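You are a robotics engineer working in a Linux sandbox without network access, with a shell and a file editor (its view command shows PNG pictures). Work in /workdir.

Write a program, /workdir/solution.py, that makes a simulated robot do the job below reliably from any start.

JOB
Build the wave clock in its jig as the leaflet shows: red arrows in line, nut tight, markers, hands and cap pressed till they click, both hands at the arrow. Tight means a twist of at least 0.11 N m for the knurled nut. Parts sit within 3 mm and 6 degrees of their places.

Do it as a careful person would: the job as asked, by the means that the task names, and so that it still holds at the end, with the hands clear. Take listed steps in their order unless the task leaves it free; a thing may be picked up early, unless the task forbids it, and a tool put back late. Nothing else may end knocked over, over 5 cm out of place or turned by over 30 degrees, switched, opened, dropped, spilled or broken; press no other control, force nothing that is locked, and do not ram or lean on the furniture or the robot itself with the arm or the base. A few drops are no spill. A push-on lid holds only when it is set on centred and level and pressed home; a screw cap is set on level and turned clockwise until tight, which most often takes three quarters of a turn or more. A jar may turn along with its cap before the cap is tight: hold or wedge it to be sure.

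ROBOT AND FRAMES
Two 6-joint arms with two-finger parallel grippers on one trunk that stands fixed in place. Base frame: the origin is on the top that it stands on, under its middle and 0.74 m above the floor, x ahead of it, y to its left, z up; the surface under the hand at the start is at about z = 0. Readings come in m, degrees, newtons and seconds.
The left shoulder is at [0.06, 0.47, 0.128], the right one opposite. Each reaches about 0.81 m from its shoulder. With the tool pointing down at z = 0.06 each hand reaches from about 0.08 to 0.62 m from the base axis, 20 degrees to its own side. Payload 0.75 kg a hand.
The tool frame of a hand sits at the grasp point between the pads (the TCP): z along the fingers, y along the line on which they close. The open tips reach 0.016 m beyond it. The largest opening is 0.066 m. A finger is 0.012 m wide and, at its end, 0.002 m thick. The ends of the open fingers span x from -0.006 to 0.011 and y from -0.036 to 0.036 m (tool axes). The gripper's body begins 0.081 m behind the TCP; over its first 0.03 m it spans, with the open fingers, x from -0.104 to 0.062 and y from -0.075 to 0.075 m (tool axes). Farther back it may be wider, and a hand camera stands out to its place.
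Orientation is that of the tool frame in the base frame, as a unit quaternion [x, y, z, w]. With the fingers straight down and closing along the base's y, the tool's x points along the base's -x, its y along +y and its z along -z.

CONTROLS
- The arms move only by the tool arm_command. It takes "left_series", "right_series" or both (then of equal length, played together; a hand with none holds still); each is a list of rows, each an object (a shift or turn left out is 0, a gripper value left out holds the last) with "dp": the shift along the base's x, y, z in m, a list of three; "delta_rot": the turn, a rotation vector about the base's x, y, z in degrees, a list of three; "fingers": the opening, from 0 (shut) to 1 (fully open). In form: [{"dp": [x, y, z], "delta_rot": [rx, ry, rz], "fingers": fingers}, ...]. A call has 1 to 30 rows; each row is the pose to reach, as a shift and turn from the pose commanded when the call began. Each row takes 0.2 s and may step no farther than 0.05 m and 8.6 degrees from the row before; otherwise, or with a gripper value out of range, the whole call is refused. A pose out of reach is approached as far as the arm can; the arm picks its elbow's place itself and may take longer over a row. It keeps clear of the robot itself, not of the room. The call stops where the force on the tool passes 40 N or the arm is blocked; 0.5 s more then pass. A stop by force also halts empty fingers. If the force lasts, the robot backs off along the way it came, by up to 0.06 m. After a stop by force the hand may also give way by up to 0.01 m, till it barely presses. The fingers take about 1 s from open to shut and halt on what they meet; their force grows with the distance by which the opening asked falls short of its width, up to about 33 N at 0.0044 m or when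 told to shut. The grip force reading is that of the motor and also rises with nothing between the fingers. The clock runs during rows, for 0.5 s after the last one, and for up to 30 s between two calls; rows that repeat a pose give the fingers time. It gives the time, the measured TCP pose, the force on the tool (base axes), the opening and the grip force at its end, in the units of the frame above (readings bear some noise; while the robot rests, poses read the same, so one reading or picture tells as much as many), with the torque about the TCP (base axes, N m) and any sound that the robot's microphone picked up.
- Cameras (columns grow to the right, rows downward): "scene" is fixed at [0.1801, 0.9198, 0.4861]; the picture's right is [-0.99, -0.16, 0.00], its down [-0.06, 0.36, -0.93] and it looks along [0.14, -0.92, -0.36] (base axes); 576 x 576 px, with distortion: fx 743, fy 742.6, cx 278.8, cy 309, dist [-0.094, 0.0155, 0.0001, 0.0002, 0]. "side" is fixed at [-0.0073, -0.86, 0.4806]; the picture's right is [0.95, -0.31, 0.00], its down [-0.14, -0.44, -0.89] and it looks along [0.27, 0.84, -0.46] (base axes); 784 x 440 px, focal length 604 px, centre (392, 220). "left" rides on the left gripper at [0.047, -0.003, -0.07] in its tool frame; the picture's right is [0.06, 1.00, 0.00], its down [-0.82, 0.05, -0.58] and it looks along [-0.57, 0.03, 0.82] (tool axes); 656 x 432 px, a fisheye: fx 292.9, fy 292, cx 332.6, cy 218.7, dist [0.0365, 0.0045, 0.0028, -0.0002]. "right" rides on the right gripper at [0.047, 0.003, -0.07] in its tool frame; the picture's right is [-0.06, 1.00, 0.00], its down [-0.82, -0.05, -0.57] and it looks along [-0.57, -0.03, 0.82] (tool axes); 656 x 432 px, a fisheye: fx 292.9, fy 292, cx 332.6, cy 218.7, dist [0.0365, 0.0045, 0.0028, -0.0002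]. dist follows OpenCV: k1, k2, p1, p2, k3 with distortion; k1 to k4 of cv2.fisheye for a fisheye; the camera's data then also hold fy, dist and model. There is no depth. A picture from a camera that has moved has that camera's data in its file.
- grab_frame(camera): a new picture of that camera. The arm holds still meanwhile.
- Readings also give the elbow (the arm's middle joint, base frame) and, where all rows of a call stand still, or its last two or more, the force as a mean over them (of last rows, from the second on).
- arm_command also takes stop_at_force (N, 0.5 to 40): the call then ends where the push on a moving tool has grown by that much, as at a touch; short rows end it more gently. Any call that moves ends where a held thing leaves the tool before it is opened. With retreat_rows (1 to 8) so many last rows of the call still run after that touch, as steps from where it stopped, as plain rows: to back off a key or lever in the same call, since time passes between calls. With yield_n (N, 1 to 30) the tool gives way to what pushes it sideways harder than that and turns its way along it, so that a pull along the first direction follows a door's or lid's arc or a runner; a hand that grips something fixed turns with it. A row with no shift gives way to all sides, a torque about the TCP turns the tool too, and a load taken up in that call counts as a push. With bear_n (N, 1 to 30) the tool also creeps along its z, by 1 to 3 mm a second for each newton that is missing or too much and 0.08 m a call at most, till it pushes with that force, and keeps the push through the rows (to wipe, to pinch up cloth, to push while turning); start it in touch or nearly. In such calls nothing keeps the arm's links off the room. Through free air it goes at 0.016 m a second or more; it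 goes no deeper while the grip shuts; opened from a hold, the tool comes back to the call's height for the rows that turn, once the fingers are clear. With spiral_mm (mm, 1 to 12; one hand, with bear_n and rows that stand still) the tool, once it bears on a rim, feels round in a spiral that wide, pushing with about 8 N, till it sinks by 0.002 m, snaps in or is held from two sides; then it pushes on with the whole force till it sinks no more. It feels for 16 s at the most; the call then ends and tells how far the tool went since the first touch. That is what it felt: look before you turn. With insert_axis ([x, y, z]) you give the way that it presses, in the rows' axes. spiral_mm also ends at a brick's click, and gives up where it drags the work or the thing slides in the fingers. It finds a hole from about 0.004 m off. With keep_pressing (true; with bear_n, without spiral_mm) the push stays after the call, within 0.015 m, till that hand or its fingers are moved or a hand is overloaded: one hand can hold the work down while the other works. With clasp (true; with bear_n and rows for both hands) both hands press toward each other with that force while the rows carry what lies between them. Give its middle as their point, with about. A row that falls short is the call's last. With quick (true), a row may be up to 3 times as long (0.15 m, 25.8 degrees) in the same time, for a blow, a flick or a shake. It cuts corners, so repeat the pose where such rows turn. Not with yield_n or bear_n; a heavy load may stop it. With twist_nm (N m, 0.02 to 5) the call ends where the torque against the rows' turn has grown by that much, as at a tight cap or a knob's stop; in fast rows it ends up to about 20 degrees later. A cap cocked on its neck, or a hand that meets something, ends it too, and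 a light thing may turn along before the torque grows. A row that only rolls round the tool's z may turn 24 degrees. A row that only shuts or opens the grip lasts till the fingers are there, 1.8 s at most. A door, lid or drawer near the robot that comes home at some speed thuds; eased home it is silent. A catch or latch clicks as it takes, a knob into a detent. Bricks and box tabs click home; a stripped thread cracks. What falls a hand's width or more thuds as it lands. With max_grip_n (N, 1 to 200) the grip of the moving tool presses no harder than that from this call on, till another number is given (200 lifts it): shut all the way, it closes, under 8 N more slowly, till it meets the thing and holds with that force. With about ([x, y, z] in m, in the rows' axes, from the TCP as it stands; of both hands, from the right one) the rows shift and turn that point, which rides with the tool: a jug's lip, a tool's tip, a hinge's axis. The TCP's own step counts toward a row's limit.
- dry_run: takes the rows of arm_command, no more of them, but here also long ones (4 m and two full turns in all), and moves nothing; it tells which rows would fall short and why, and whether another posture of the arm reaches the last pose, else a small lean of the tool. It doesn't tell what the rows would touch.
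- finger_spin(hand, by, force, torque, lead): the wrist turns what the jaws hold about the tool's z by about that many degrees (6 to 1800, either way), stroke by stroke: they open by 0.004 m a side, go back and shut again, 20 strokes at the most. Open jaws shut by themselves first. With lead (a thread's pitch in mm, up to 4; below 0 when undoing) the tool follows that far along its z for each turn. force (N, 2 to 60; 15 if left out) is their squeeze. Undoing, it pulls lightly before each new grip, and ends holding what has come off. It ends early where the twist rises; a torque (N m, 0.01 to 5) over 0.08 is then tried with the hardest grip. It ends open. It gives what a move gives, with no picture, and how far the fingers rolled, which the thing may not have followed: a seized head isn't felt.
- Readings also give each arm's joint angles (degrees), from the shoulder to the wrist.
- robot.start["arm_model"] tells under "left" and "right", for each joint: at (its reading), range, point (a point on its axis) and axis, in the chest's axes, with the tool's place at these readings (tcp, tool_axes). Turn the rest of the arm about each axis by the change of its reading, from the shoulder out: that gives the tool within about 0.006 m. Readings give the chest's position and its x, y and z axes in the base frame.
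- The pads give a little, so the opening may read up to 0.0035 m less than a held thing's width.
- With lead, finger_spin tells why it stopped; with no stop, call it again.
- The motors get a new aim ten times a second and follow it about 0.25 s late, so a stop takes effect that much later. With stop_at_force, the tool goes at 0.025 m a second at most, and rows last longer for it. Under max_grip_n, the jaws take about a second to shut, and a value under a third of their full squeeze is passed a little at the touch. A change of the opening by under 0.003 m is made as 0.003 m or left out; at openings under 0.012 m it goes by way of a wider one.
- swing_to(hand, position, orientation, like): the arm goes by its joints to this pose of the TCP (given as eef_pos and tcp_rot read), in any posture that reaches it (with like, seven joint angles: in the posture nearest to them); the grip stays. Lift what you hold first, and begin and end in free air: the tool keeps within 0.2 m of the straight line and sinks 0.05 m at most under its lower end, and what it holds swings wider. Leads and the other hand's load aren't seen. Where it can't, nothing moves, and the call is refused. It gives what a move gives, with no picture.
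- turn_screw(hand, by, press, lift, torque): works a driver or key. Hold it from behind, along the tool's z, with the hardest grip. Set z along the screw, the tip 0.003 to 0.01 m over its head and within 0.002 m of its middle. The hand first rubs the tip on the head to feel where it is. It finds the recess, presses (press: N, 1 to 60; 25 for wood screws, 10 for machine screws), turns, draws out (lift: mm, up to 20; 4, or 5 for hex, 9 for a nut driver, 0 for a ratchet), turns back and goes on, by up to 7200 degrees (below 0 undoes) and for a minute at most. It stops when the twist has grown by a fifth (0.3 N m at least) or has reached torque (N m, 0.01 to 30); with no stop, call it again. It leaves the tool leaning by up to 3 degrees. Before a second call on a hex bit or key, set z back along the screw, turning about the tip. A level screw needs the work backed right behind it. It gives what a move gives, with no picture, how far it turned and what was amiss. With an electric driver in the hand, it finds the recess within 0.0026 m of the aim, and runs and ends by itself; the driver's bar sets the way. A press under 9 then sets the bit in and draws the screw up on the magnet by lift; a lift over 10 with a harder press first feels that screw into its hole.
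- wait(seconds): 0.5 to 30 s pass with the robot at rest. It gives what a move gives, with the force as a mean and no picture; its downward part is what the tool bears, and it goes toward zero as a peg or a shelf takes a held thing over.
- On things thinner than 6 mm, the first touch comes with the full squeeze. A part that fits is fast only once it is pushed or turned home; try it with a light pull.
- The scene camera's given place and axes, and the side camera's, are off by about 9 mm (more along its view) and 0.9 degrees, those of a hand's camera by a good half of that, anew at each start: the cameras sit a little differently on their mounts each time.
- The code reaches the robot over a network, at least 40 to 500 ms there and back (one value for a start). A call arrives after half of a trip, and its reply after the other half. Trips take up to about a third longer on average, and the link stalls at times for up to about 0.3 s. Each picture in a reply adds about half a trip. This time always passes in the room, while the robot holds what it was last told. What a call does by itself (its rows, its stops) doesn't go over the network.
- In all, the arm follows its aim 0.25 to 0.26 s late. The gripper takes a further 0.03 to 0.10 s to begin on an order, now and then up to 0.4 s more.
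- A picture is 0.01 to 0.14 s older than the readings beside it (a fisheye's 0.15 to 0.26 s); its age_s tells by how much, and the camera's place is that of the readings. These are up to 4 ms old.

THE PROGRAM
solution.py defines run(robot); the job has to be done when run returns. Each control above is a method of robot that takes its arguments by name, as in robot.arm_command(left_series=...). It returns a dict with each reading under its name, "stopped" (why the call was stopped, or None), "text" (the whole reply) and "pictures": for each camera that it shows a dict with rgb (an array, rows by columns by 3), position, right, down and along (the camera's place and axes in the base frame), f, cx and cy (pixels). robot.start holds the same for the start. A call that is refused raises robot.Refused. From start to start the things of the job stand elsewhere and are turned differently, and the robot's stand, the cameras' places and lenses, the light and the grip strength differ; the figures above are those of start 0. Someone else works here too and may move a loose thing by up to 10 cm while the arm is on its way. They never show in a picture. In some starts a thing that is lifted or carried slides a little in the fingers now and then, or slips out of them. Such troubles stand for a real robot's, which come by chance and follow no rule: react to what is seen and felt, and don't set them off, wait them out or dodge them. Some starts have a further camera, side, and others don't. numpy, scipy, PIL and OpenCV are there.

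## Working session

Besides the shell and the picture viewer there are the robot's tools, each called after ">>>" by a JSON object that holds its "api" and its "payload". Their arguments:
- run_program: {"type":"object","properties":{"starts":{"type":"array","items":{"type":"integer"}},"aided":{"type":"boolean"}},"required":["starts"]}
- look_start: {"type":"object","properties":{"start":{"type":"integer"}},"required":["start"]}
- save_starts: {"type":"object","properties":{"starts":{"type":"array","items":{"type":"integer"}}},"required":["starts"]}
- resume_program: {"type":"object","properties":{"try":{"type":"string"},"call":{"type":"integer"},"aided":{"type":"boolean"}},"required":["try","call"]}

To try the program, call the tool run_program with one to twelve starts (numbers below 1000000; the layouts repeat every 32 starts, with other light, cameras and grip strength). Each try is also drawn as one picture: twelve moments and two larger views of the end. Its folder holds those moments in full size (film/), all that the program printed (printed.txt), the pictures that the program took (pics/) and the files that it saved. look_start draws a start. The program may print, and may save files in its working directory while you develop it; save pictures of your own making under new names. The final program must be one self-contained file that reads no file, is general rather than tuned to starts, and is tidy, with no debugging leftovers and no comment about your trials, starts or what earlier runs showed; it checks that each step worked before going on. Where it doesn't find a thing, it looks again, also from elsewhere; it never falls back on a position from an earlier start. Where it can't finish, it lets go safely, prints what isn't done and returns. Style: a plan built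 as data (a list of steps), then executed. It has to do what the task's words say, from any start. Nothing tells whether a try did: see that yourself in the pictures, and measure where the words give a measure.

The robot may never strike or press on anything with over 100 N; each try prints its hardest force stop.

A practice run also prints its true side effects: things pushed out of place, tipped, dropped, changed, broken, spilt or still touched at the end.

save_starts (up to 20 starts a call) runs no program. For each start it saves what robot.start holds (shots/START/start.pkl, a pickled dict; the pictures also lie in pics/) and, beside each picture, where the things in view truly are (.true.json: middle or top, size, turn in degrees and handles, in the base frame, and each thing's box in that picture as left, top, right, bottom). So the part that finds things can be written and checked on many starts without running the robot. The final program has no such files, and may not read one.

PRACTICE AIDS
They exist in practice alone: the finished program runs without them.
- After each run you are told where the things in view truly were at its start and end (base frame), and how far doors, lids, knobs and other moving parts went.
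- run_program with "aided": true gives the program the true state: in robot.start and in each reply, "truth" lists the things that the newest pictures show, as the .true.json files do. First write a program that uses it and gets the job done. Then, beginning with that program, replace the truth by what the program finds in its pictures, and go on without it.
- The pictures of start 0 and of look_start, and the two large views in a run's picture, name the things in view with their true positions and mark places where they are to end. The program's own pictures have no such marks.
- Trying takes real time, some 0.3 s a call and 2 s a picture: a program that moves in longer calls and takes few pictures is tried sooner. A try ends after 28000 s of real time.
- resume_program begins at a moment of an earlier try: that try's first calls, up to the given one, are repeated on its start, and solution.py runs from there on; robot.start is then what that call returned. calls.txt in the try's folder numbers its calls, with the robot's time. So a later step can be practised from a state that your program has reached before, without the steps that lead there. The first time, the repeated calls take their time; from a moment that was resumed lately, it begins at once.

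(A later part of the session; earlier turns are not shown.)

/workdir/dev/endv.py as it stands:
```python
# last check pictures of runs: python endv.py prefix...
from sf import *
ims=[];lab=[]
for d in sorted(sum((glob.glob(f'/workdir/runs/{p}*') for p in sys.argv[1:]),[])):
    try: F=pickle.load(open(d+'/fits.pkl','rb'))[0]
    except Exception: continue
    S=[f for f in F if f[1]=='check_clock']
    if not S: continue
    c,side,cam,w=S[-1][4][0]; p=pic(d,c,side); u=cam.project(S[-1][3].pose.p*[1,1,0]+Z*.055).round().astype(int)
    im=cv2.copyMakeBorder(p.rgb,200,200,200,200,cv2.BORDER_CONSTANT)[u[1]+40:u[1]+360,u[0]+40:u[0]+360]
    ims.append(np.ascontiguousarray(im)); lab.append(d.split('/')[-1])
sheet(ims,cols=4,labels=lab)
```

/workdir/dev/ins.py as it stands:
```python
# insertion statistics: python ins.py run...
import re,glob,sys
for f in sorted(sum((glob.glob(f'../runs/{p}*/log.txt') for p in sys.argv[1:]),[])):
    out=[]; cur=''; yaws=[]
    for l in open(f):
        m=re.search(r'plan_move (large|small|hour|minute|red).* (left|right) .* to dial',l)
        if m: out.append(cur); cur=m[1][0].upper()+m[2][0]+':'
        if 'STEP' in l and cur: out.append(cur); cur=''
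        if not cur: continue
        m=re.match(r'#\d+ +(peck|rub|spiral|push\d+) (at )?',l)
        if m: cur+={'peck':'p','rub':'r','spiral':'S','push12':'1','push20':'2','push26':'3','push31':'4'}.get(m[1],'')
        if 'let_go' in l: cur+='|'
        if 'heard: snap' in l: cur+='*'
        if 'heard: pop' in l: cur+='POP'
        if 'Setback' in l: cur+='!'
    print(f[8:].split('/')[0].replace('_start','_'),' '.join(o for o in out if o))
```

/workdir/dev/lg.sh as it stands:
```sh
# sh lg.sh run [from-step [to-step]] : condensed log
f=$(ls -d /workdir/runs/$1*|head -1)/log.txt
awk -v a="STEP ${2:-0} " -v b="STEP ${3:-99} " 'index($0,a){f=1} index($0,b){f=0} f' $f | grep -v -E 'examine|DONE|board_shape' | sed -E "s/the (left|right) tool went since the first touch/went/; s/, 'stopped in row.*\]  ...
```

>>> {"api": "run_program", "payload": {"starts": [67,93,77,32,33,43,50,57,58,59]}}

```text
start 67: the program ran to its end; ended at 2276 s after 1014 calls; force stops 0; side effects: none; picture: runs/042_start67/film.png
truly, at the start (base frame, m): clock movement middle [0.15, -0.28, 0.027], turned 168.0 degrees; poured clock dial middle [0.315, 0.283, 0.043], turned -134.0 degrees; rubber washer middle [0.401, -0.156, 0.018], turned -90.0 degrees; brass washer middle [0.401, -0.216, 0.017], turned -90.0 degrees; knurled nut middle [0.401, -0.276, 0.019], turned -90.0 degrees; large hour marker middle [0.226, -0.069, 0.008], turned 33.0 degrees; large hour marker middle [0.107, -0.005, 0.008], turned -82.0 degrees; large hour marker middle [0.076, -0.178, 0.008], turned -141.0 degrees; large hour marker middle [0.252, -0.25, 0.014], turned -90.0 degrees; small hour marker middle [0.207, 0.035, 0.008], turned 12.0 degrees; small hour marker middle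 [0.292, -0.17, 0.014], turned -90.0 degrees; small hour marker middle [0.292, -0.21, 0.014], turned -90.0 degrees; small hour marker middle [0.292, -0.25, 0.014], turned -90.0 degrees; small hour marker middle [0.28, -0.089, 0.008], turned -31.0 degrees; small hour marker middle [0.332, -0.17, 0.014], turned -90.0 degrees; small hour marker middle [0.332, -0.21, 0.014], turned -90.0 degrees
truly, at the end (base frame, m): clock movement middle [0.36, 0.051, 0.057], turned -90.0 degrees; poured clock dial middle [0.35, 0.05, 0.052], turned -90.0 degrees; rubber washer middle [0.349, 0.051, 0.048], turned -61.0 degrees; brass washer middle [0.35, 0.05, 0.056], turned -54.0 degrees; knurled nut middle [0.349, 0.051, 0.059], turned -74.0 degrees; large hour marker middle [0.446, 0.05, 0.057], turned 63.0 degrees; large hour marker middle [0.254, 0.05, 0.057], turned -53.0 degrees; large hour marker middle [0.35, 0.146, 0.057], turned -88.0 degrees; large hour marker middle [0.35, -0.046, 0.057], turned -75.0 degrees; small hour marker middle [0.302, -0.033, 0.057], turned 42.0 degrees; small hour marker middle [0.267, 0.002, 0.057], turned -76.0 degrees; small hour marker middle [0.267, 0.098, 0.057], turned -94.0 degrees; small hour marker middle [0.433, 0.098, 0.057], turned 0.0 degrees; small hour marker middle [0.433, 0.002, 0.057], turned -32.0 degrees; small hour marker middle [0.398, -0.033, 0.057], turned -75.0 degrees; small hour marker middle [0.302, 0.133, 0.057], turned -106.0 degrees
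#841 Setback: the hour hand is no longer where it was seen.
all done, call 1011

start 93: the program ran to its end; ended at 2194 s after 973 calls; force stops 0; side effects: none; picture: runs/042_start93/film.png
truly, at the start (base frame, m): clock movement middle [0.319, -0.347, 0.027], turned -7.0 degrees; poured clock dial middle [0.347, 0.269, 0.043], turned -112.0 degrees; rubber washer middle [0.41, -0.145, 0.018], turned -90.0 degrees; brass washer middle [0.41, -0.205, 0.017], turned -90.0 degrees; knurled nut middle [0.41, -0.265, 0.019], turned -90.0 degrees; large hour marker middle [0.207, -0.046, 0.008], turned 50.0 degrees; large hour marker middle [0.096, -0.099, 0.008], turned -36.0 degrees; large hour marker middle [0.252, -0.21, 0.014], turned -90.0 degrees; large hour marker middle [0.158, -0.1, 0.008], turned -172.0 degrees; small hour marker middle [0.275, 0.058, 0.014], turned -136.0 degrees; small hour marker middle [0.292, -0.17, 0.014], turned -90.0 degrees; small hour marker middle [0.292, -0.21, 0.014], turned -90.0 degrees; small hour marker middle [0.292, -0.25, 0.014], turned -90.0 degrees; small hour marker middle [0.249, -0.06, 0.008], turned 109.0 degrees; small hour marker middle [0.343, -0.088, 0.006], turned -176.0 degrees; small hour marker middle [0.332, -0.21, 0.014], turned -90.0 degrees
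truly, at the end (base frame, m): clock movement middle [0.36, 0.05, 0.057], turned -90.0 degrees; poured clock dial middle [0.349, 0.05, 0.052], turned -87.0 degrees; rubber washer middle [0.35, 0.05, 0.048], turned -56.0 degrees; brass washer middle [0.35, 0.05, 0.056], turned -50.0 degrees; knurled nut middle [0.349, 0.05, 0.059], turned -61.0 degrees; large hour marker middle [0.445, 0.054, 0.057], turned 82.0 degrees; large hour marker middle [0.345, 0.146, 0.057], turned -4.0 degrees; large hour marker middle [0.354, -0.046, 0.057], turned -87.0 degrees; large hour marker middle [0.253, 0.045, 0.057], turned -170.0 degrees; small hour marker middle [0.305, -0.036, 0.057], turned -179.0 degrees; small hour marker middle [0.269, -0.002, 0.057], turned -89.0 degrees; small hour marker middle [0.264, 0.094, 0.057], turned -29.0 degrees; small hour marker middle [0.43, 0.102, 0.057], turned 2.0 degrees; small hour marker middle [0.401, -0.031, 0.057], turned 96.0 degrees; small hour marker middle [0.435, 0.006, 0.057], turned 93.0 degrees; small hour marker middle [0.297, 0.131, 0.057], turned -28.0 degrees
all done, call 970

start 77: the program ran to its end; ended at 2231 s after 1001 calls; force stops 0; side effects: none; picture: runs/042_start77/film.png
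truly, at the start (base frame, m): clock movement middle [0.246, -0.304, 0.027], turned 165.0 degrees; poured clock dial middle [0.282, 0.318, 0.043], turned -92.0 degrees; rubber washer middle [0.373, -0.123, 0.018], turned -75.0 degrees; brass washer middle [0.389, -0.181, 0.017], turned -75.0 degrees; knurled nut middle [0.404, -0.239, 0.019], turned -75.0 degrees; large hour marker middle [0.123, -0.068, 0.008], turned -94.0 degrees; large hour marker middle [0.174, -0.115, 0.008], turned 107.0 degrees; large hour marker middle [0.085, -0.096, 0.008], turned -126.0 degrees; large hour marker middle [0.007, -0.165, 0.008], turned 129.0 degrees; small hour marker middle [0.242, -0.08, 0.014], turned -90.0 degrees; small hour marker middle [0.242, -0.12, 0.014], turned -90.0 degrees; small hour marker middle [0.242, -0.16, 0.014], turned -90.0 degrees; small hour marker middle [0.242, -0.2, 0.014], turned -90.0 degrees; small hour marker middle [0.263, -0.041, 0.008], turned -109.0 degrees; small hour marker middle [0.282, -0.12, 0.014], turned -90.0 degrees; small hour marker middle [0.282, -0.16, 0.014], turned -90.0 degrees
truly, at the end (base frame, m): clock movement middle [0.31, 0.1, 0.057], turned -90.0 degrees; poured clock dial middle [0.299, 0.1, 0.052], turned -89.0 degrees; rubber washer middle [0.299, 0.1, 0.048], turned -43.0 degrees; brass washer middle [0.299, 0.1, 0.056], turned -50.0 degrees; knurled nut middle [0.299, 0.1, 0.059], turned -45.0 degrees; large hour marker middle [0.301, 0.004, 0.057], turned -63.0 degrees; large hour marker middle [0.395, 0.101, 0.057], turned 0.0 degrees; large hour marker middle [0.203, 0.098, 0.057], turned -110.0 degrees; large hour marker middle [0.298, 0.196, 0.057], turned 39.0 degrees; small hour marker middle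 [0.349, 0.017, 0.057], turned -103.0 degrees; small hour marker middle [0.253, 0.016, 0.057], turned -74.0 degrees; small hour marker middle [0.215, 0.146, 0.057], turned -120.0 degrees; small hour marker middle [0.382, 0.149, 0.057], turned -14.0 degrees; small hour marker middle [0.383, 0.053, 0.057], turned -64.0 degrees; small hour marker middle [0.217, 0.05, 0.057], turned -74.0 degrees; small hour marker middle [0.25, 0.182, 0.057], turned -29.0 degrees
all done, call 999

start 32: the program ran to its end; ended at 2009 s after 909 calls; force stops 0; side effects: none; picture: runs/042_start32/film.png
truly, at the start (base frame, m): clock movement middle [0.198, -0.398, 0.027], turned 38.0 degrees; poured clock dial middle [0.264, 0.278, 0.043], turned -101.0 degrees; rubber washer middle [0.438, -0.107, 0.018], turned -97.0 degrees; brass washer middle [0.431, -0.167, 0.017], turned -97.0 degrees; knurled nut middle [0.424, -0.226, 0.019], turned -97.0 degrees; large hour marker middle [0.123, -0.128, 0.008], turned -44.0 degrees; large hour marker middle [0.114, -0.076, 0.008], turned -20.0 degrees; large hour marker middle [0.252, -0.21, 0.014], turned -90.0 degrees; large hour marker middle [0.252, -0.25, 0.014], turned -90.0 degrees; small hour marker middle [0.275, 0.03, 0.014], turned -112.0 degrees; small hour marker middle [0.245, -0.054, 0.008], turned 134.0 degrees; small hour marker middle [0.292, -0.21, 0.014], turned -90.0 degrees; small hour marker middle [0.292, -0.25, 0.014], turned -90.0 degrees; small hour marker middle [0.339, 0.0, 0.014], turned 25.0 degrees; small hour marker middle [0.332, -0.17, 0.014], turned -90.0 degrees; small hour marker middle [0.332, -0.21, 0.014], turned -90.0 degrees
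truly, at the end (base frame, m): clock movement middle [0.36, 0.05, 0.057], turned -90.0 degrees; poured clock dial middle [0.35, 0.05, 0.052], turned -91.0 degrees; rubber washer middle [0.349, 0.05, 0.048], turned -55.0 degrees; brass washer middle [0.35, 0.05, 0.056], turned -59.0 degrees; knurled nut middle [0.349, 0.05, 0.059], turned -56.0 degrees; large hour marker middle [0.351, 0.146, 0.057], turned 0.0 degrees; large hour marker middle [0.254, 0.05, 0.057], turned -5.0 degrees; large hour marker middle [0.446, 0.049, 0.057], turned -134.0 degrees; large hour marker middle [0.349, -0.046, 0.057], turned -75.0 degrees; small hour marker middle [0.266, 0.002, 0.057], turned -113.0 degrees; small hour marker middle [0.301, -0.033, 0.057], turned 134.0 degrees; small hour marker middle [0.267, 0.098, 0.057], turned -76.0 degrees; small hour marker middle [0.433, 0.097, 0.057], turned -15.0 degrees; small hour marker middle [0.432, 0.001, 0.057], turned 11.0 degrees; small hour marker middle [0.397, -0.034, 0.057], turned -75.0 degrees; small hour marker middle [0.303, 0.133, 0.057], turned -105.0 degrees
all done, call 906

start 33: the program ran to its end; ended at 2453 s after 944 calls; force stops 0; side effects: none; picture: runs/042_start33/film.png
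truly, at the start (base frame, m): clock movement middle [0.328, -0.421, 0.027], turned 110.0 degrees; poured clock dial middle [0.346, 0.338, 0.043], turned -99.0 degrees; rubber washer middle [0.506, -0.156, 0.018], turned -105.0 degrees; brass washer middle [0.49, -0.214, 0.017], turned -105.0 degrees; knurled nut middle [0.475, -0.272, 0.019], turned -105.0 degrees; large hour marker middle [0.218, -0.036, 0.008], turned 97.0 degrees; large hour marker middle [0.155, -0.118, 0.008], turned -105.0 degrees; large hour marker middle [0.104, -0.207, 0.008], turned 88.0 degrees; large hour marker middle [0.066, -0.209, 0.008], turned -158.0 degrees; small hour marker middle [0.391, -0.152, 0.008], turned -68.0 degrees; small hour marker middle [0.292, -0.17, 0.014], turned -90.0 degrees; small hour marker middle [0.292, -0.21, 0.014], turned -90.0 degrees; small hour marker middle [0.287, -0.352, 0.008], turned -19.0 degrees; small hour marker middle [0.324, -0.095, 0.006], turned -2.0 degrees; small hour marker middle [0.461, -0.047, 0.008], turned 10.0 degrees; small hour marker middle [0.332, -0.21, 0.014], turned -90.0 degrees
truly, at the end (base frame, m): clock movement middle [0.36, 0.05, 0.057], turned -90.0 degrees; poured clock dial middle [0.349, 0.05, 0.052], turned -87.0 degrees; rubber washer middle [0.35, 0.049, 0.048], turned -58.0 degrees; brass washer middle [0.349, 0.05, 0.056], turned -50.0 degrees; knurled nut middle [0.349, 0.05, 0.059], turned -57.0 degrees; large hour marker middle [0.445, 0.055, 0.057], turned 114.0 degrees; large hour marker middle [0.354, -0.046, 0.057], turned -132.0 degrees; large hour marker middle [0.254, 0.045, 0.057], turned 75.0 degrees; large hour marker middle [0.345, 0.146, 0.057], turned -140.0 degrees; small hour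 marker middle [0.269, -0.002, 0.057], turned -50.0 degrees; small hour marker middle [0.306, -0.036, 0.057], turned -72.0 degrees; small hour marker middle [0.264, 0.094, 0.057], turned -57.0 degrees; small hour marker middle [0.43, 0.102, 0.057], turned 73.0 degrees; small hour marker middle [0.402, -0.031, 0.057], turned -31.0 degrees; small hour marker middle [0.435, 0.006, 0.057], turned -2.0 degrees; small hour marker middle [0.297, 0.13, 0.057], turned -27.0 degrees
all done, call 941

start 43: the program ran to its end; ended at 2406 s after 962 calls; force stops 0; side effects: none; picture: runs/042_start43/film.png
truly, at the start (base frame, m): clock movement middle [0.231, -0.407, 0.027], turned -62.0 degrees; poured clock dial middle [0.27, 0.347, 0.043], turned -101.0 degrees; rubber washer middle [0.369, -0.097, 0.018], turned -90.0 degrees; brass washer middle [0.369, -0.157, 0.017], turned -90.0 degrees; knurled nut middle [0.369, -0.217, 0.019], turned -90.0 degrees; large hour marker middle [0.17, -0.023, 0.008], turned -47.0 degrees; large hour marker middle [0.066, -0.124, 0.008], turned 82.0 degrees; large hour marker middle [0.202, -0.16, 0.014], turned -90.0 degrees; large hour marker middle [0.127, -0.09, 0.008], turned -27.0 degrees; small hour marker middle [0.242, -0.08, 0.014], turned -90.0 degrees; small hour marker middle [0.242, -0.12, 0.014], turned -90.0 degrees; small hour marker middle [0.242, -0.16, 0.014], turned -90.0 degrees; small hour marker middle [0.101, -0.126, 0.008], turned 109.0 degrees; small hour marker middle [0.218, -0.016, 0.008], turned 82.0 degrees; small hour marker middle [0.409, -0.032, 0.008], turned 138.0 degrees; small hour marker middle [0.282, -0.16, 0.014], turned -90.0 degrees
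truly, at the end (base frame, m): clock movement middle [0.31, 0.1, 0.057], turned -90.0 degrees; poured clock dial middle [0.299, 0.101, 0.052], turned -90.0 degrees; rubber washer middle [0.299, 0.1, 0.048], turned -52.0 degrees; brass washer middle [0.3, 0.101, 0.056], turned -54.0 degrees; knurled nut middle [0.299, 0.1, 0.059], turned -41.0 degrees; large hour marker middle [0.395, 0.101, 0.057], turned -17.0 degrees; large hour marker middle [0.299, 0.197, 0.057], turned 127.0 degrees; large hour marker middle [0.299, 0.005, 0.057], turned -90.0 degrees; large hour marker middle [0.203, 0.101, 0.057], turned -12.0 degrees; small hour marker middle [0.251, 0.018, 0.057], turned -91.0 degrees; small hour marker middle [0.216, 0.053, 0.057], turned -76.0 degrees; small hour marker middle [0.251, 0.184, 0.057], turned -105.0 degrees; small hour marker middle [0.216, 0.149, 0.057], turned 148.0 degrees; small hour marker middle [0.347, 0.018, 0.057], turned 142.0 degrees; small hour marker middle [0.382, 0.053, 0.057], turned 153.0 degrees; small hour marker middle [0.347, 0.184, 0.057], turned -91.0 degrees
all done, call 960

start 50: the program ran to its end; ended at 2320 s after 936 calls; force stops 0; side effects: none; picture: runs/042_start50/film.png
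truly, at the start (base frame, m): clock movement middle [0.032, -0.208, 0.027], turned -91.0 degrees; poured clock dial middle [0.331, 0.401, 0.043], turned -107.0 degrees; rubber washer middle [0.354, -0.111, 0.018], turned -89.0 degrees; brass washer middle [0.356, -0.171, 0.017], turned -89.0 degrees; knurled nut middle [0.357, -0.231, 0.019], turned -89.0 degrees; large hour marker middle [0.101, -0.018, 0.008], turned 41.0 degrees; large hour marker middle [0.114, -0.085, 0.014], turned -88.0 degrees; large hour marker middle [0.116, -0.125, 0.014], turned -88.0 degrees; large hour marker middle [0.261, -0.22, 0.008], turned -38.0 degrees; small hour marker middle [0.152, -0.043, 0.014], turned -88.0 degrees; small hour marker middle [0.154, -0.083, 0.014], turned -88.0 degrees; small hour marker middle [0.156, -0.123, 0.014], turned -88.0 degrees; small hour marker middle [0.196, -0.308, 0.008], turned 147.0 degrees; small hour marker middle [0.246, -0.089, 0.008], turned 107.0 degrees; small hour marker middle [0.194, -0.082, 0.014], turned -88.0 degrees; small hour marker middle [0.196, -0.122, 0.014], turned -88.0 degrees
truly, at the end (base frame, m): clock movement middle [0.31, 0.1, 0.057], turned -90.0 degrees; poured clock dial middle [0.299, 0.1, 0.052], turned -89.0 degrees; rubber washer middle [0.299, 0.101, 0.048], turned -40.0 degrees; brass washer middle [0.3, 0.1, 0.056], turned -37.0 degrees; knurled nut middle [0.299, 0.1, 0.059], turned -22.0 degrees; large hour marker middle [0.395, 0.102, 0.057], turned 7.0 degrees; large hour marker middle [0.302, 0.004, 0.057], turned -116.0 degrees; large hour marker middle [0.203, 0.097, 0.057], turned -55.0 degrees; large hour marker middle [0.297, 0.196, 0.057], turned 21.0 degrees; small hour marker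 middle [0.253, 0.015, 0.057], turned -71.0 degrees; small hour marker middle [0.217, 0.05, 0.057], turned -86.0 degrees; small hour marker middle [0.249, 0.182, 0.057], turned -70.0 degrees; small hour marker middle [0.381, 0.15, 0.057], turned -154.0 degrees; small hour marker middle [0.384, 0.054, 0.057], turned 138.0 degrees; small hour marker middle [0.349, 0.018, 0.057], turned -70.0 degrees; small hour marker middle [0.215, 0.146, 0.057], turned -71.0 degrees
all done, call 934

start 57: the program ran to its end; ended at 2025 s after 889 calls; force stops 0; side effects: none; picture: runs/042_start57/film.png
truly, at the start (base frame, m): clock movement middle [0.224, -0.34, 0.027], turned -74.0 degrees; poured clock dial middle [0.226, 0.225, 0.043], turned -131.0 degrees; rubber washer middle [0.492, -0.153, 0.018], turned -102.0 degrees; brass washer middle [0.479, -0.212, 0.017], turned -102.0 degrees; knurled nut middle [0.467, -0.271, 0.019], turned -102.0 degrees; large hour marker middle [0.239, -0.078, 0.008], turned 125.0 degrees; large hour marker middle [0.155, -0.074, 0.008], turned -118.0 degrees; large hour marker middle [0.206, -0.218, 0.008], turned -98.0 degrees; large hour marker middle [0.129, -0.211, 0.008], turned -12.0 degrees; small hour marker middle [0.227, -0.017, 0.008], turned 122.0 degrees; small hour marker middle [0.292, -0.17, 0.014], turned -90.0 degrees; small hour marker middle [0.292, -0.21, 0.014], turned -90.0 degrees; small hour marker middle [0.391, -0.302, 0.008], turned -76.0 degrees; small hour marker middle [0.366, -0.122, 0.008], turned 107.0 degrees; small hour marker middle [0.332, -0.17, 0.014], turned -90.0 degrees; small hour marker middle [0.332, -0.21, 0.014], turned -90.0 degrees
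truly, at the end (base frame, m): clock movement middle [0.36, 0.05, 0.057], turned -90.0 degrees; poured clock dial middle [0.349, 0.049, 0.052], turned -87.0 degrees; rubber washer middle [0.349, 0.049, 0.048], turned -54.0 degrees; brass washer middle [0.349, 0.049, 0.056], turned -46.0 degrees; knurled nut middle [0.349, 0.05, 0.059], turned -51.0 degrees; large hour marker middle [0.445, 0.054, 0.057], turned 157.0 degrees; large hour marker middle [0.354, -0.046, 0.057], turned -145.0 degrees; large hour marker middle [0.253, 0.045, 0.057], turned -95.0 degrees; large hour marker middle [0.345, 0.145, 0.057], turned 34.0 degrees; small hour marker middle [0.305, -0.036, 0.057], turned 154.0 degrees; small hour marker middle [0.268, -0.003, 0.057], turned -74.0 degrees; small hour marker middle [0.264, 0.093, 0.057], turned -28.0 degrees; small hour marker middle [0.43, 0.101, 0.057], turned 35.0 degrees; small hour marker middle [0.434, 0.005, 0.057], turned 140.0 degrees; small hour marker middle [0.401, -0.031, 0.057], turned -88.0 degrees; small hour marker middle [0.297, 0.13, 0.057], turned -30.0 degrees
all done, call 886

start 58: the program ran to its end; ended at 2206 s after 908 calls; force stops 0; side effects: none; picture: runs/042_start58/film.png
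truly, at the start (base frame, m): clock movement middle [0.296, -0.384, 0.027], turned -137.0 degrees; poured clock dial middle [0.383, 0.282, 0.043], turned -101.0 degrees; rubber washer middle [0.418, -0.131, 0.018], turned -91.0 degrees; brass washer middle [0.418, -0.191, 0.017], turned -91.0 degrees; knurled nut middle [0.417, -0.251, 0.019], turned -91.0 degrees; large hour marker middle [0.194, 0.018, 0.008], turned 159.0 degrees; large hour marker middle [0.242, -0.063, 0.008], turned 124.0 degrees; large hour marker middle [0.129, -0.209, 0.008], turned -123.0 degrees; large hour marker middle [0.132, -0.145, 0.008], turned -74.0 degrees; small hour marker middle [0.364, -0.088, 0.008], turned 14.0 degrees; small hour marker middle [0.292, -0.17, 0.014], turned -90.0 degrees; small hour marker middle [0.292, -0.21, 0.014], turned -90.0 degrees; small hour marker middle [0.292, -0.25, 0.014], turned -90.0 degrees; small hour marker middle [0.332, -0.13, 0.014], turned -90.0 degrees; small hour marker middle [0.332, -0.17, 0.014], turned -90.0 degrees; small hour marker middle [0.332, -0.21, 0.014], turned -90.0 degrees
truly, at the end (base frame, m): clock movement middle [0.36, 0.05, 0.057], turned -90.0 degrees; poured clock dial middle [0.35, 0.049, 0.052], turned -89.0 degrees; rubber washer middle [0.349, 0.05, 0.048], turned -58.0 degrees; brass washer middle [0.35, 0.049, 0.056], turned -52.0 degrees; knurled nut middle [0.349, 0.05, 0.059], turned -59.0 degrees; large hour marker middle [0.351, -0.047, 0.057], turned 145.0 degrees; large hour marker middle [0.446, 0.05, 0.057], turned 125.0 degrees; large hour marker middle [0.349, 0.145, 0.057], turned -75.0 degrees; large hour marker middle [0.254, 0.048, 0.057], turned -74.0 degrees; small hour marker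 middle [0.434, 0.002, 0.057], turned -15.0 degrees; small hour marker middle [0.303, -0.034, 0.057], turned -74.0 degrees; small hour marker middle [0.266, 0.096, 0.057], turned -45.0 degrees; small hour marker middle [0.432, 0.098, 0.057], turned -14.0 degrees; small hour marker middle [0.399, -0.033, 0.057], turned -90.0 degrees; small hour marker middle [0.267, 0.0, 0.057], turned -75.0 degrees; small hour marker middle [0.301, 0.132, 0.057], turned -30.0 degrees
all done, call 905

start 59: the program ran to its end; ended at 1883 s after 810 calls; force stops 0; side effects: none; picture: runs/042_start59/film.png
truly, at the start (base frame, m): clock movement middle [0.213, -0.434, 0.027], turned 109.0 degrees; poured clock dial middle [0.348, 0.311, 0.043], turned -137.0 degrees; rubber washer middle [0.411, -0.169, 0.018], turned -88.0 degrees; brass washer middle [0.413, -0.229, 0.017], turned -88.0 degrees; knurled nut middle [0.414, -0.289, 0.019], turned -88.0 degrees; large hour marker middle [0.229, -0.104, 0.008], turned 130.0 degrees; large hour marker middle [0.252, -0.22, 0.014], turned -90.0 degrees; large hour marker middle [0.149, -0.251, 0.008], turned -9.0 degrees; large hour marker middle [0.128, -0.206, 0.008], turned 20.0 degrees; small hour marker middle [0.292, -0.18, 0.014], turned -90.0 degrees; small hour marker middle [0.292, -0.22, 0.014], turned -90.0 degrees; small hour marker middle [0.292, -0.26, 0.014], turned -90.0 degrees; small hour marker middle [0.292, -0.3, 0.014], turned -90.0 degrees; small hour marker middle [0.43, -0.092, 0.008], turned -56.0 degrees; small hour marker middle [0.332, -0.22, 0.014], turned -90.0 degrees; small hour marker middle [0.36, -0.276, 0.008], turned -151.0 degrees
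truly, at the end (base frame, m): clock movement middle [0.36, -0.001, 0.057], turned -90.0 degrees; poured clock dial middle [0.35, -0.001, 0.052], turned -90.0 degrees; rubber washer middle [0.35, -0.001, 0.048], turned -54.0 degrees; brass washer middle [0.35, -0.001, 0.056], turned -45.0 degrees; knurled nut middle [0.349, -0.001, 0.059], turned -65.0 degrees; large hour marker middle [0.446, 0.0, 0.057], turned 145.0 degrees; large hour marker middle [0.35, -0.097, 0.057], turned -89.0 degrees; large hour marker middle [0.35, 0.095, 0.057], turned 36.0 degrees; large hour marker middle [0.254, -0.001, 0.057], turned 6.0 degrees; small hour marker middle [0.433, -0.048, 0.057], turned -88.0 degrees; small hour marker middle [0.302, -0.084, 0.057], turned -74.0 degrees; small hour marker middle [0.267, 0.047, 0.057], turned -60.0 degrees; small hour marker middle [0.398, 0.083, 0.057], turned -14.0 degrees; small hour marker middle [0.267, -0.049, 0.057], turned -130.0 degrees; small hour marker middle [0.398, -0.084, 0.057], turned -89.0 degrees; small hour marker middle [0.302, 0.082, 0.057], turned 117.0 degrees
#110 Setback: the right arm was stopped: out of reach.
all done, call 807
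```

```bash
cd /workdir; ls; wc -l dev/lib.py src/*.py
```

```text
build.sh
dev
mont.py
pics
runs
shots
solution.py
src
start0
tmp
  2384 dev/lib.py
   149 src/a_geometry.py
   237 src/b_camera.py
   134 src/c_calibration.py
   152 src/d_landmarks.py
   182 src/e_arm.py
   137 src/f_parts.py
    60 src/g_room.py
   218 src/h_bench.py
   198 src/i_stock.py
   376 src/j_handling.py
   541 src/k_job.py
  4768 total
```

```bash
cd /workdir/dev; python3 endv.py 042; python3 ins.py 042 | tail -40; W=175 sh lg.sh 042_start59 4 5
```

```text
042_32 Lr:p*1| Lr:p*1| Ll:p*1| Ll:ppppp*1| Sr:p1*2| Sr:p*1| Sr:p1*2| Sr:p*1| Sr:p*1| Sr:p*1| Sl:p1*2| Sl:p1*2| Hl:p*1| Ml:pr*1| Rr:p1*2|
042_33 Ll:p*1| Lr:*p| Lr:p*1| Ll:p1*2| Sr:pp*1| Sr:p*1| Sr:p*1| Sr:ppp*1| Sr:p*1| Sr:p*p| Sl:p*1| Sl:p*1| Hl:p*1| Ml:prr*1| Rr:p1*2|
042_43 Ll:p*1| Lr:p*1| Ll:p1*2| Ll:ppp*1| Sl:pp*1| Sl:p1*2| Sr:p*1| Sr:p1*2| Sl:pp*1| Sl:p*1| Sl:p1*2| Sl:ppp*1| Hl:pr*1| Ml:p*1| Rr:pp12|12*3
042_50 Ll:p*1| Lr:pp*p| Ll:p*1| Ll:pp*1| Sl:p*1| Sl:p*1| Sl:p1*2| Sr:p*1| Sl:p*1| Sl:p*1| Sl:p*1| Sl:pp*1| Hl:p*1| Ml:p*1| Rr:p1*2|
042_57 Ll:*p| Lr:*p| Lr:pp1*2| Ll:p*1| Sr:p*1| Sr:ppp*1| Sr:p*1| Sr:p*1| Sr:pppp*1| Sr:pp*1| Sl:p1*2| Sl:pppp*p| Hr:p1*2| Ml:p*1| Rr:p1*2|
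042_58 Ll:p*1| Lr:ppp*1| Lr:*p| Ll:p*1| Sr:p*1| Sr:p*1| Sr:p*1| Sr:p*1| Sr:p*1| Sr:p*1| Sl:ppppp*S| Sl:p1*2| Hl:pr*1| Ml:pr*1| Rr:p1*2|
042_59 Ll:p*p| Lr:ppppp*S| Lr:p*1| Lr:pp*1| Sr:p*1| Sr:p*1| Sr:p1*2| Sr:p*1| Sr:p*1| Sr:ppp*1| Sr:p*1| Sr:p*1| Hr:p*1| Mr:pr*1| Rr:p*1|
042_67 Ll:*p| Lr:*p| Ll:p*1| Ll:ppp*1| Sr:p1*2| Sr:*p| Sr:p*1| Sr:p*1| Sr:ppppp*S| Sr:*p| Sl:p*1| Sl:p*1| Hl:! Hl:p*1| Ml:p1*2| Rl:p1*2|
042_77 Lr:p*1| Ll:ppp*1| Ll:ppp*1| Ll:p12*3POP|*1 Sl:pppp*1| Sr:*p| Sr:p1*2| Sr:p1*2| Sr:p*1| Sl:p1*2| Sl:pp1*2| Sl:p*1| Hl:p*1| Ml:pr*1| Rr:p1*2|
042_93 Ll:p*1| Lr:ppp*1| Lr:p*1| Ll:ppp*1| Sr:p*1| Sr:p*1| Sr:p1*2| Sr:p*1| Sr:p*1| Sr:pp1*2| Sl:p1*2| Sl:p*1| Hr:p*r| Mr:p1|1*2 Rl:p1*2|
#104 STEP 4 movement in the pocket
#108 plan_move clock movement [227.5 -430.0 -0.1] yaw-160.8 tilt0.2 right lean 0/0 depth 2.5 to jig [351.8 2.0 31.5] yaw0.3 tilt0.0 q [ 13. -19. 154. -1. 47. 81.] [ 59. 47. 50
#110 NOTE right None ["right hand out of reach approached as far as the arm can: row 1 (row 1: the arm would meet the robot's body; short by 0.014 m and 0.0 degrees)"] at [229
#110 PRINT Setback: the right arm was stopped: out of reach.
#110 RECOVER
#127 plan_move clock movement [251.3 -509.8 -0.3] yaw-179.6 tilt0.2 right lean 0/0 depth 2.5 to jig [351.8 2.0 31.5] yaw0.3 tilt0.0 q [-13. -15. 150. -1. 46. 75.] [ 59. 47. 50
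#129 fit take clock movement d [0.3 -0.0 -0.0] [0. 0. 0.2] sup 0.86/236 -> [251.6 -509.8 -0.3] yaw-179.5 tilt0.2
#135 take w 0.0549
#140 fit measure_load clock movement d [0.2 -0.0 -4.5] [-0.1 0.7 0. ] sup 0.68/185 -> [0.2 -0.0 -4.5]
#140 fit refit jig_shape d [0.1 -0.2 0.2] [-0. -0. -0.1] sup 0.56/53 -> [351.9 1.8 0.2] yaw0.1 tilt0.0
#140 fit refit jig_shape d [0.1 -0.2 0.2] [ 0. -0. -0.6] sup 0.52/48 -> [351.9 1.7 0.1] yaw2.7 tilt0.0
#140 fit refit jig_shape d [0.1 -0.2 0.2] [-0. -0. 2.] sup 0.55/54 -> [352.0 1.7 0.2] yaw-0.7 tilt0.0
#140 fit refit jig_shape d [0.1 -0.2 0.2] [ 0. -0. -0.5] sup 0.51/47 -> [351.9 1.7 0.1] yaw5.7 tilt0.0
#140 fit refit jig_shape d [0.1 -0.2 0.2] [ 0. -0. 0.4] sup 0.47/46 -> [351.9 1.8 0.1] yaw-5.4 tilt0.0
#140 fit refit jig_shape d [0.1 -0.2 0.2] [ 0. -0. -0.3] sup 0.49/45 -> [351.9 1.7 0.1] yaw9.0 tilt0.0
#140 fit refit jig_shape d [0.1 -0.2 0.1] [ 0. -0. 0.3] sup 0.45/44 -> [351.9 1.8 0.1] yaw-8.4 tilt0.0
#146 let_go [350.9 1.5 30.3] yaw0.4 tilt0.3 miss [-1.1 -0.4 -1.1]
#153 fit fit_movement shaft d [-0.5 -0.8 0.8] [-0.5 -0.1 -0. ] sup 0.86/102 -> [351.4 1.0 30.8] yaw0.1 tilt0.5
#153 fit fit_movement shaft d [-0.5 -0.9 -4.0] [-0.6 -0.1 -0. ] sup 0.85/101 -> [351.4 0.9 30.9] yaw0.1 tilt0.6
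#153 fit fit_movement shaft d [-0.1 0.3 0.4] [-0. -0. 0.] sup 0.87/99 -> [351.4 1.3 30.4] yaw0.1 tilt0.0
```

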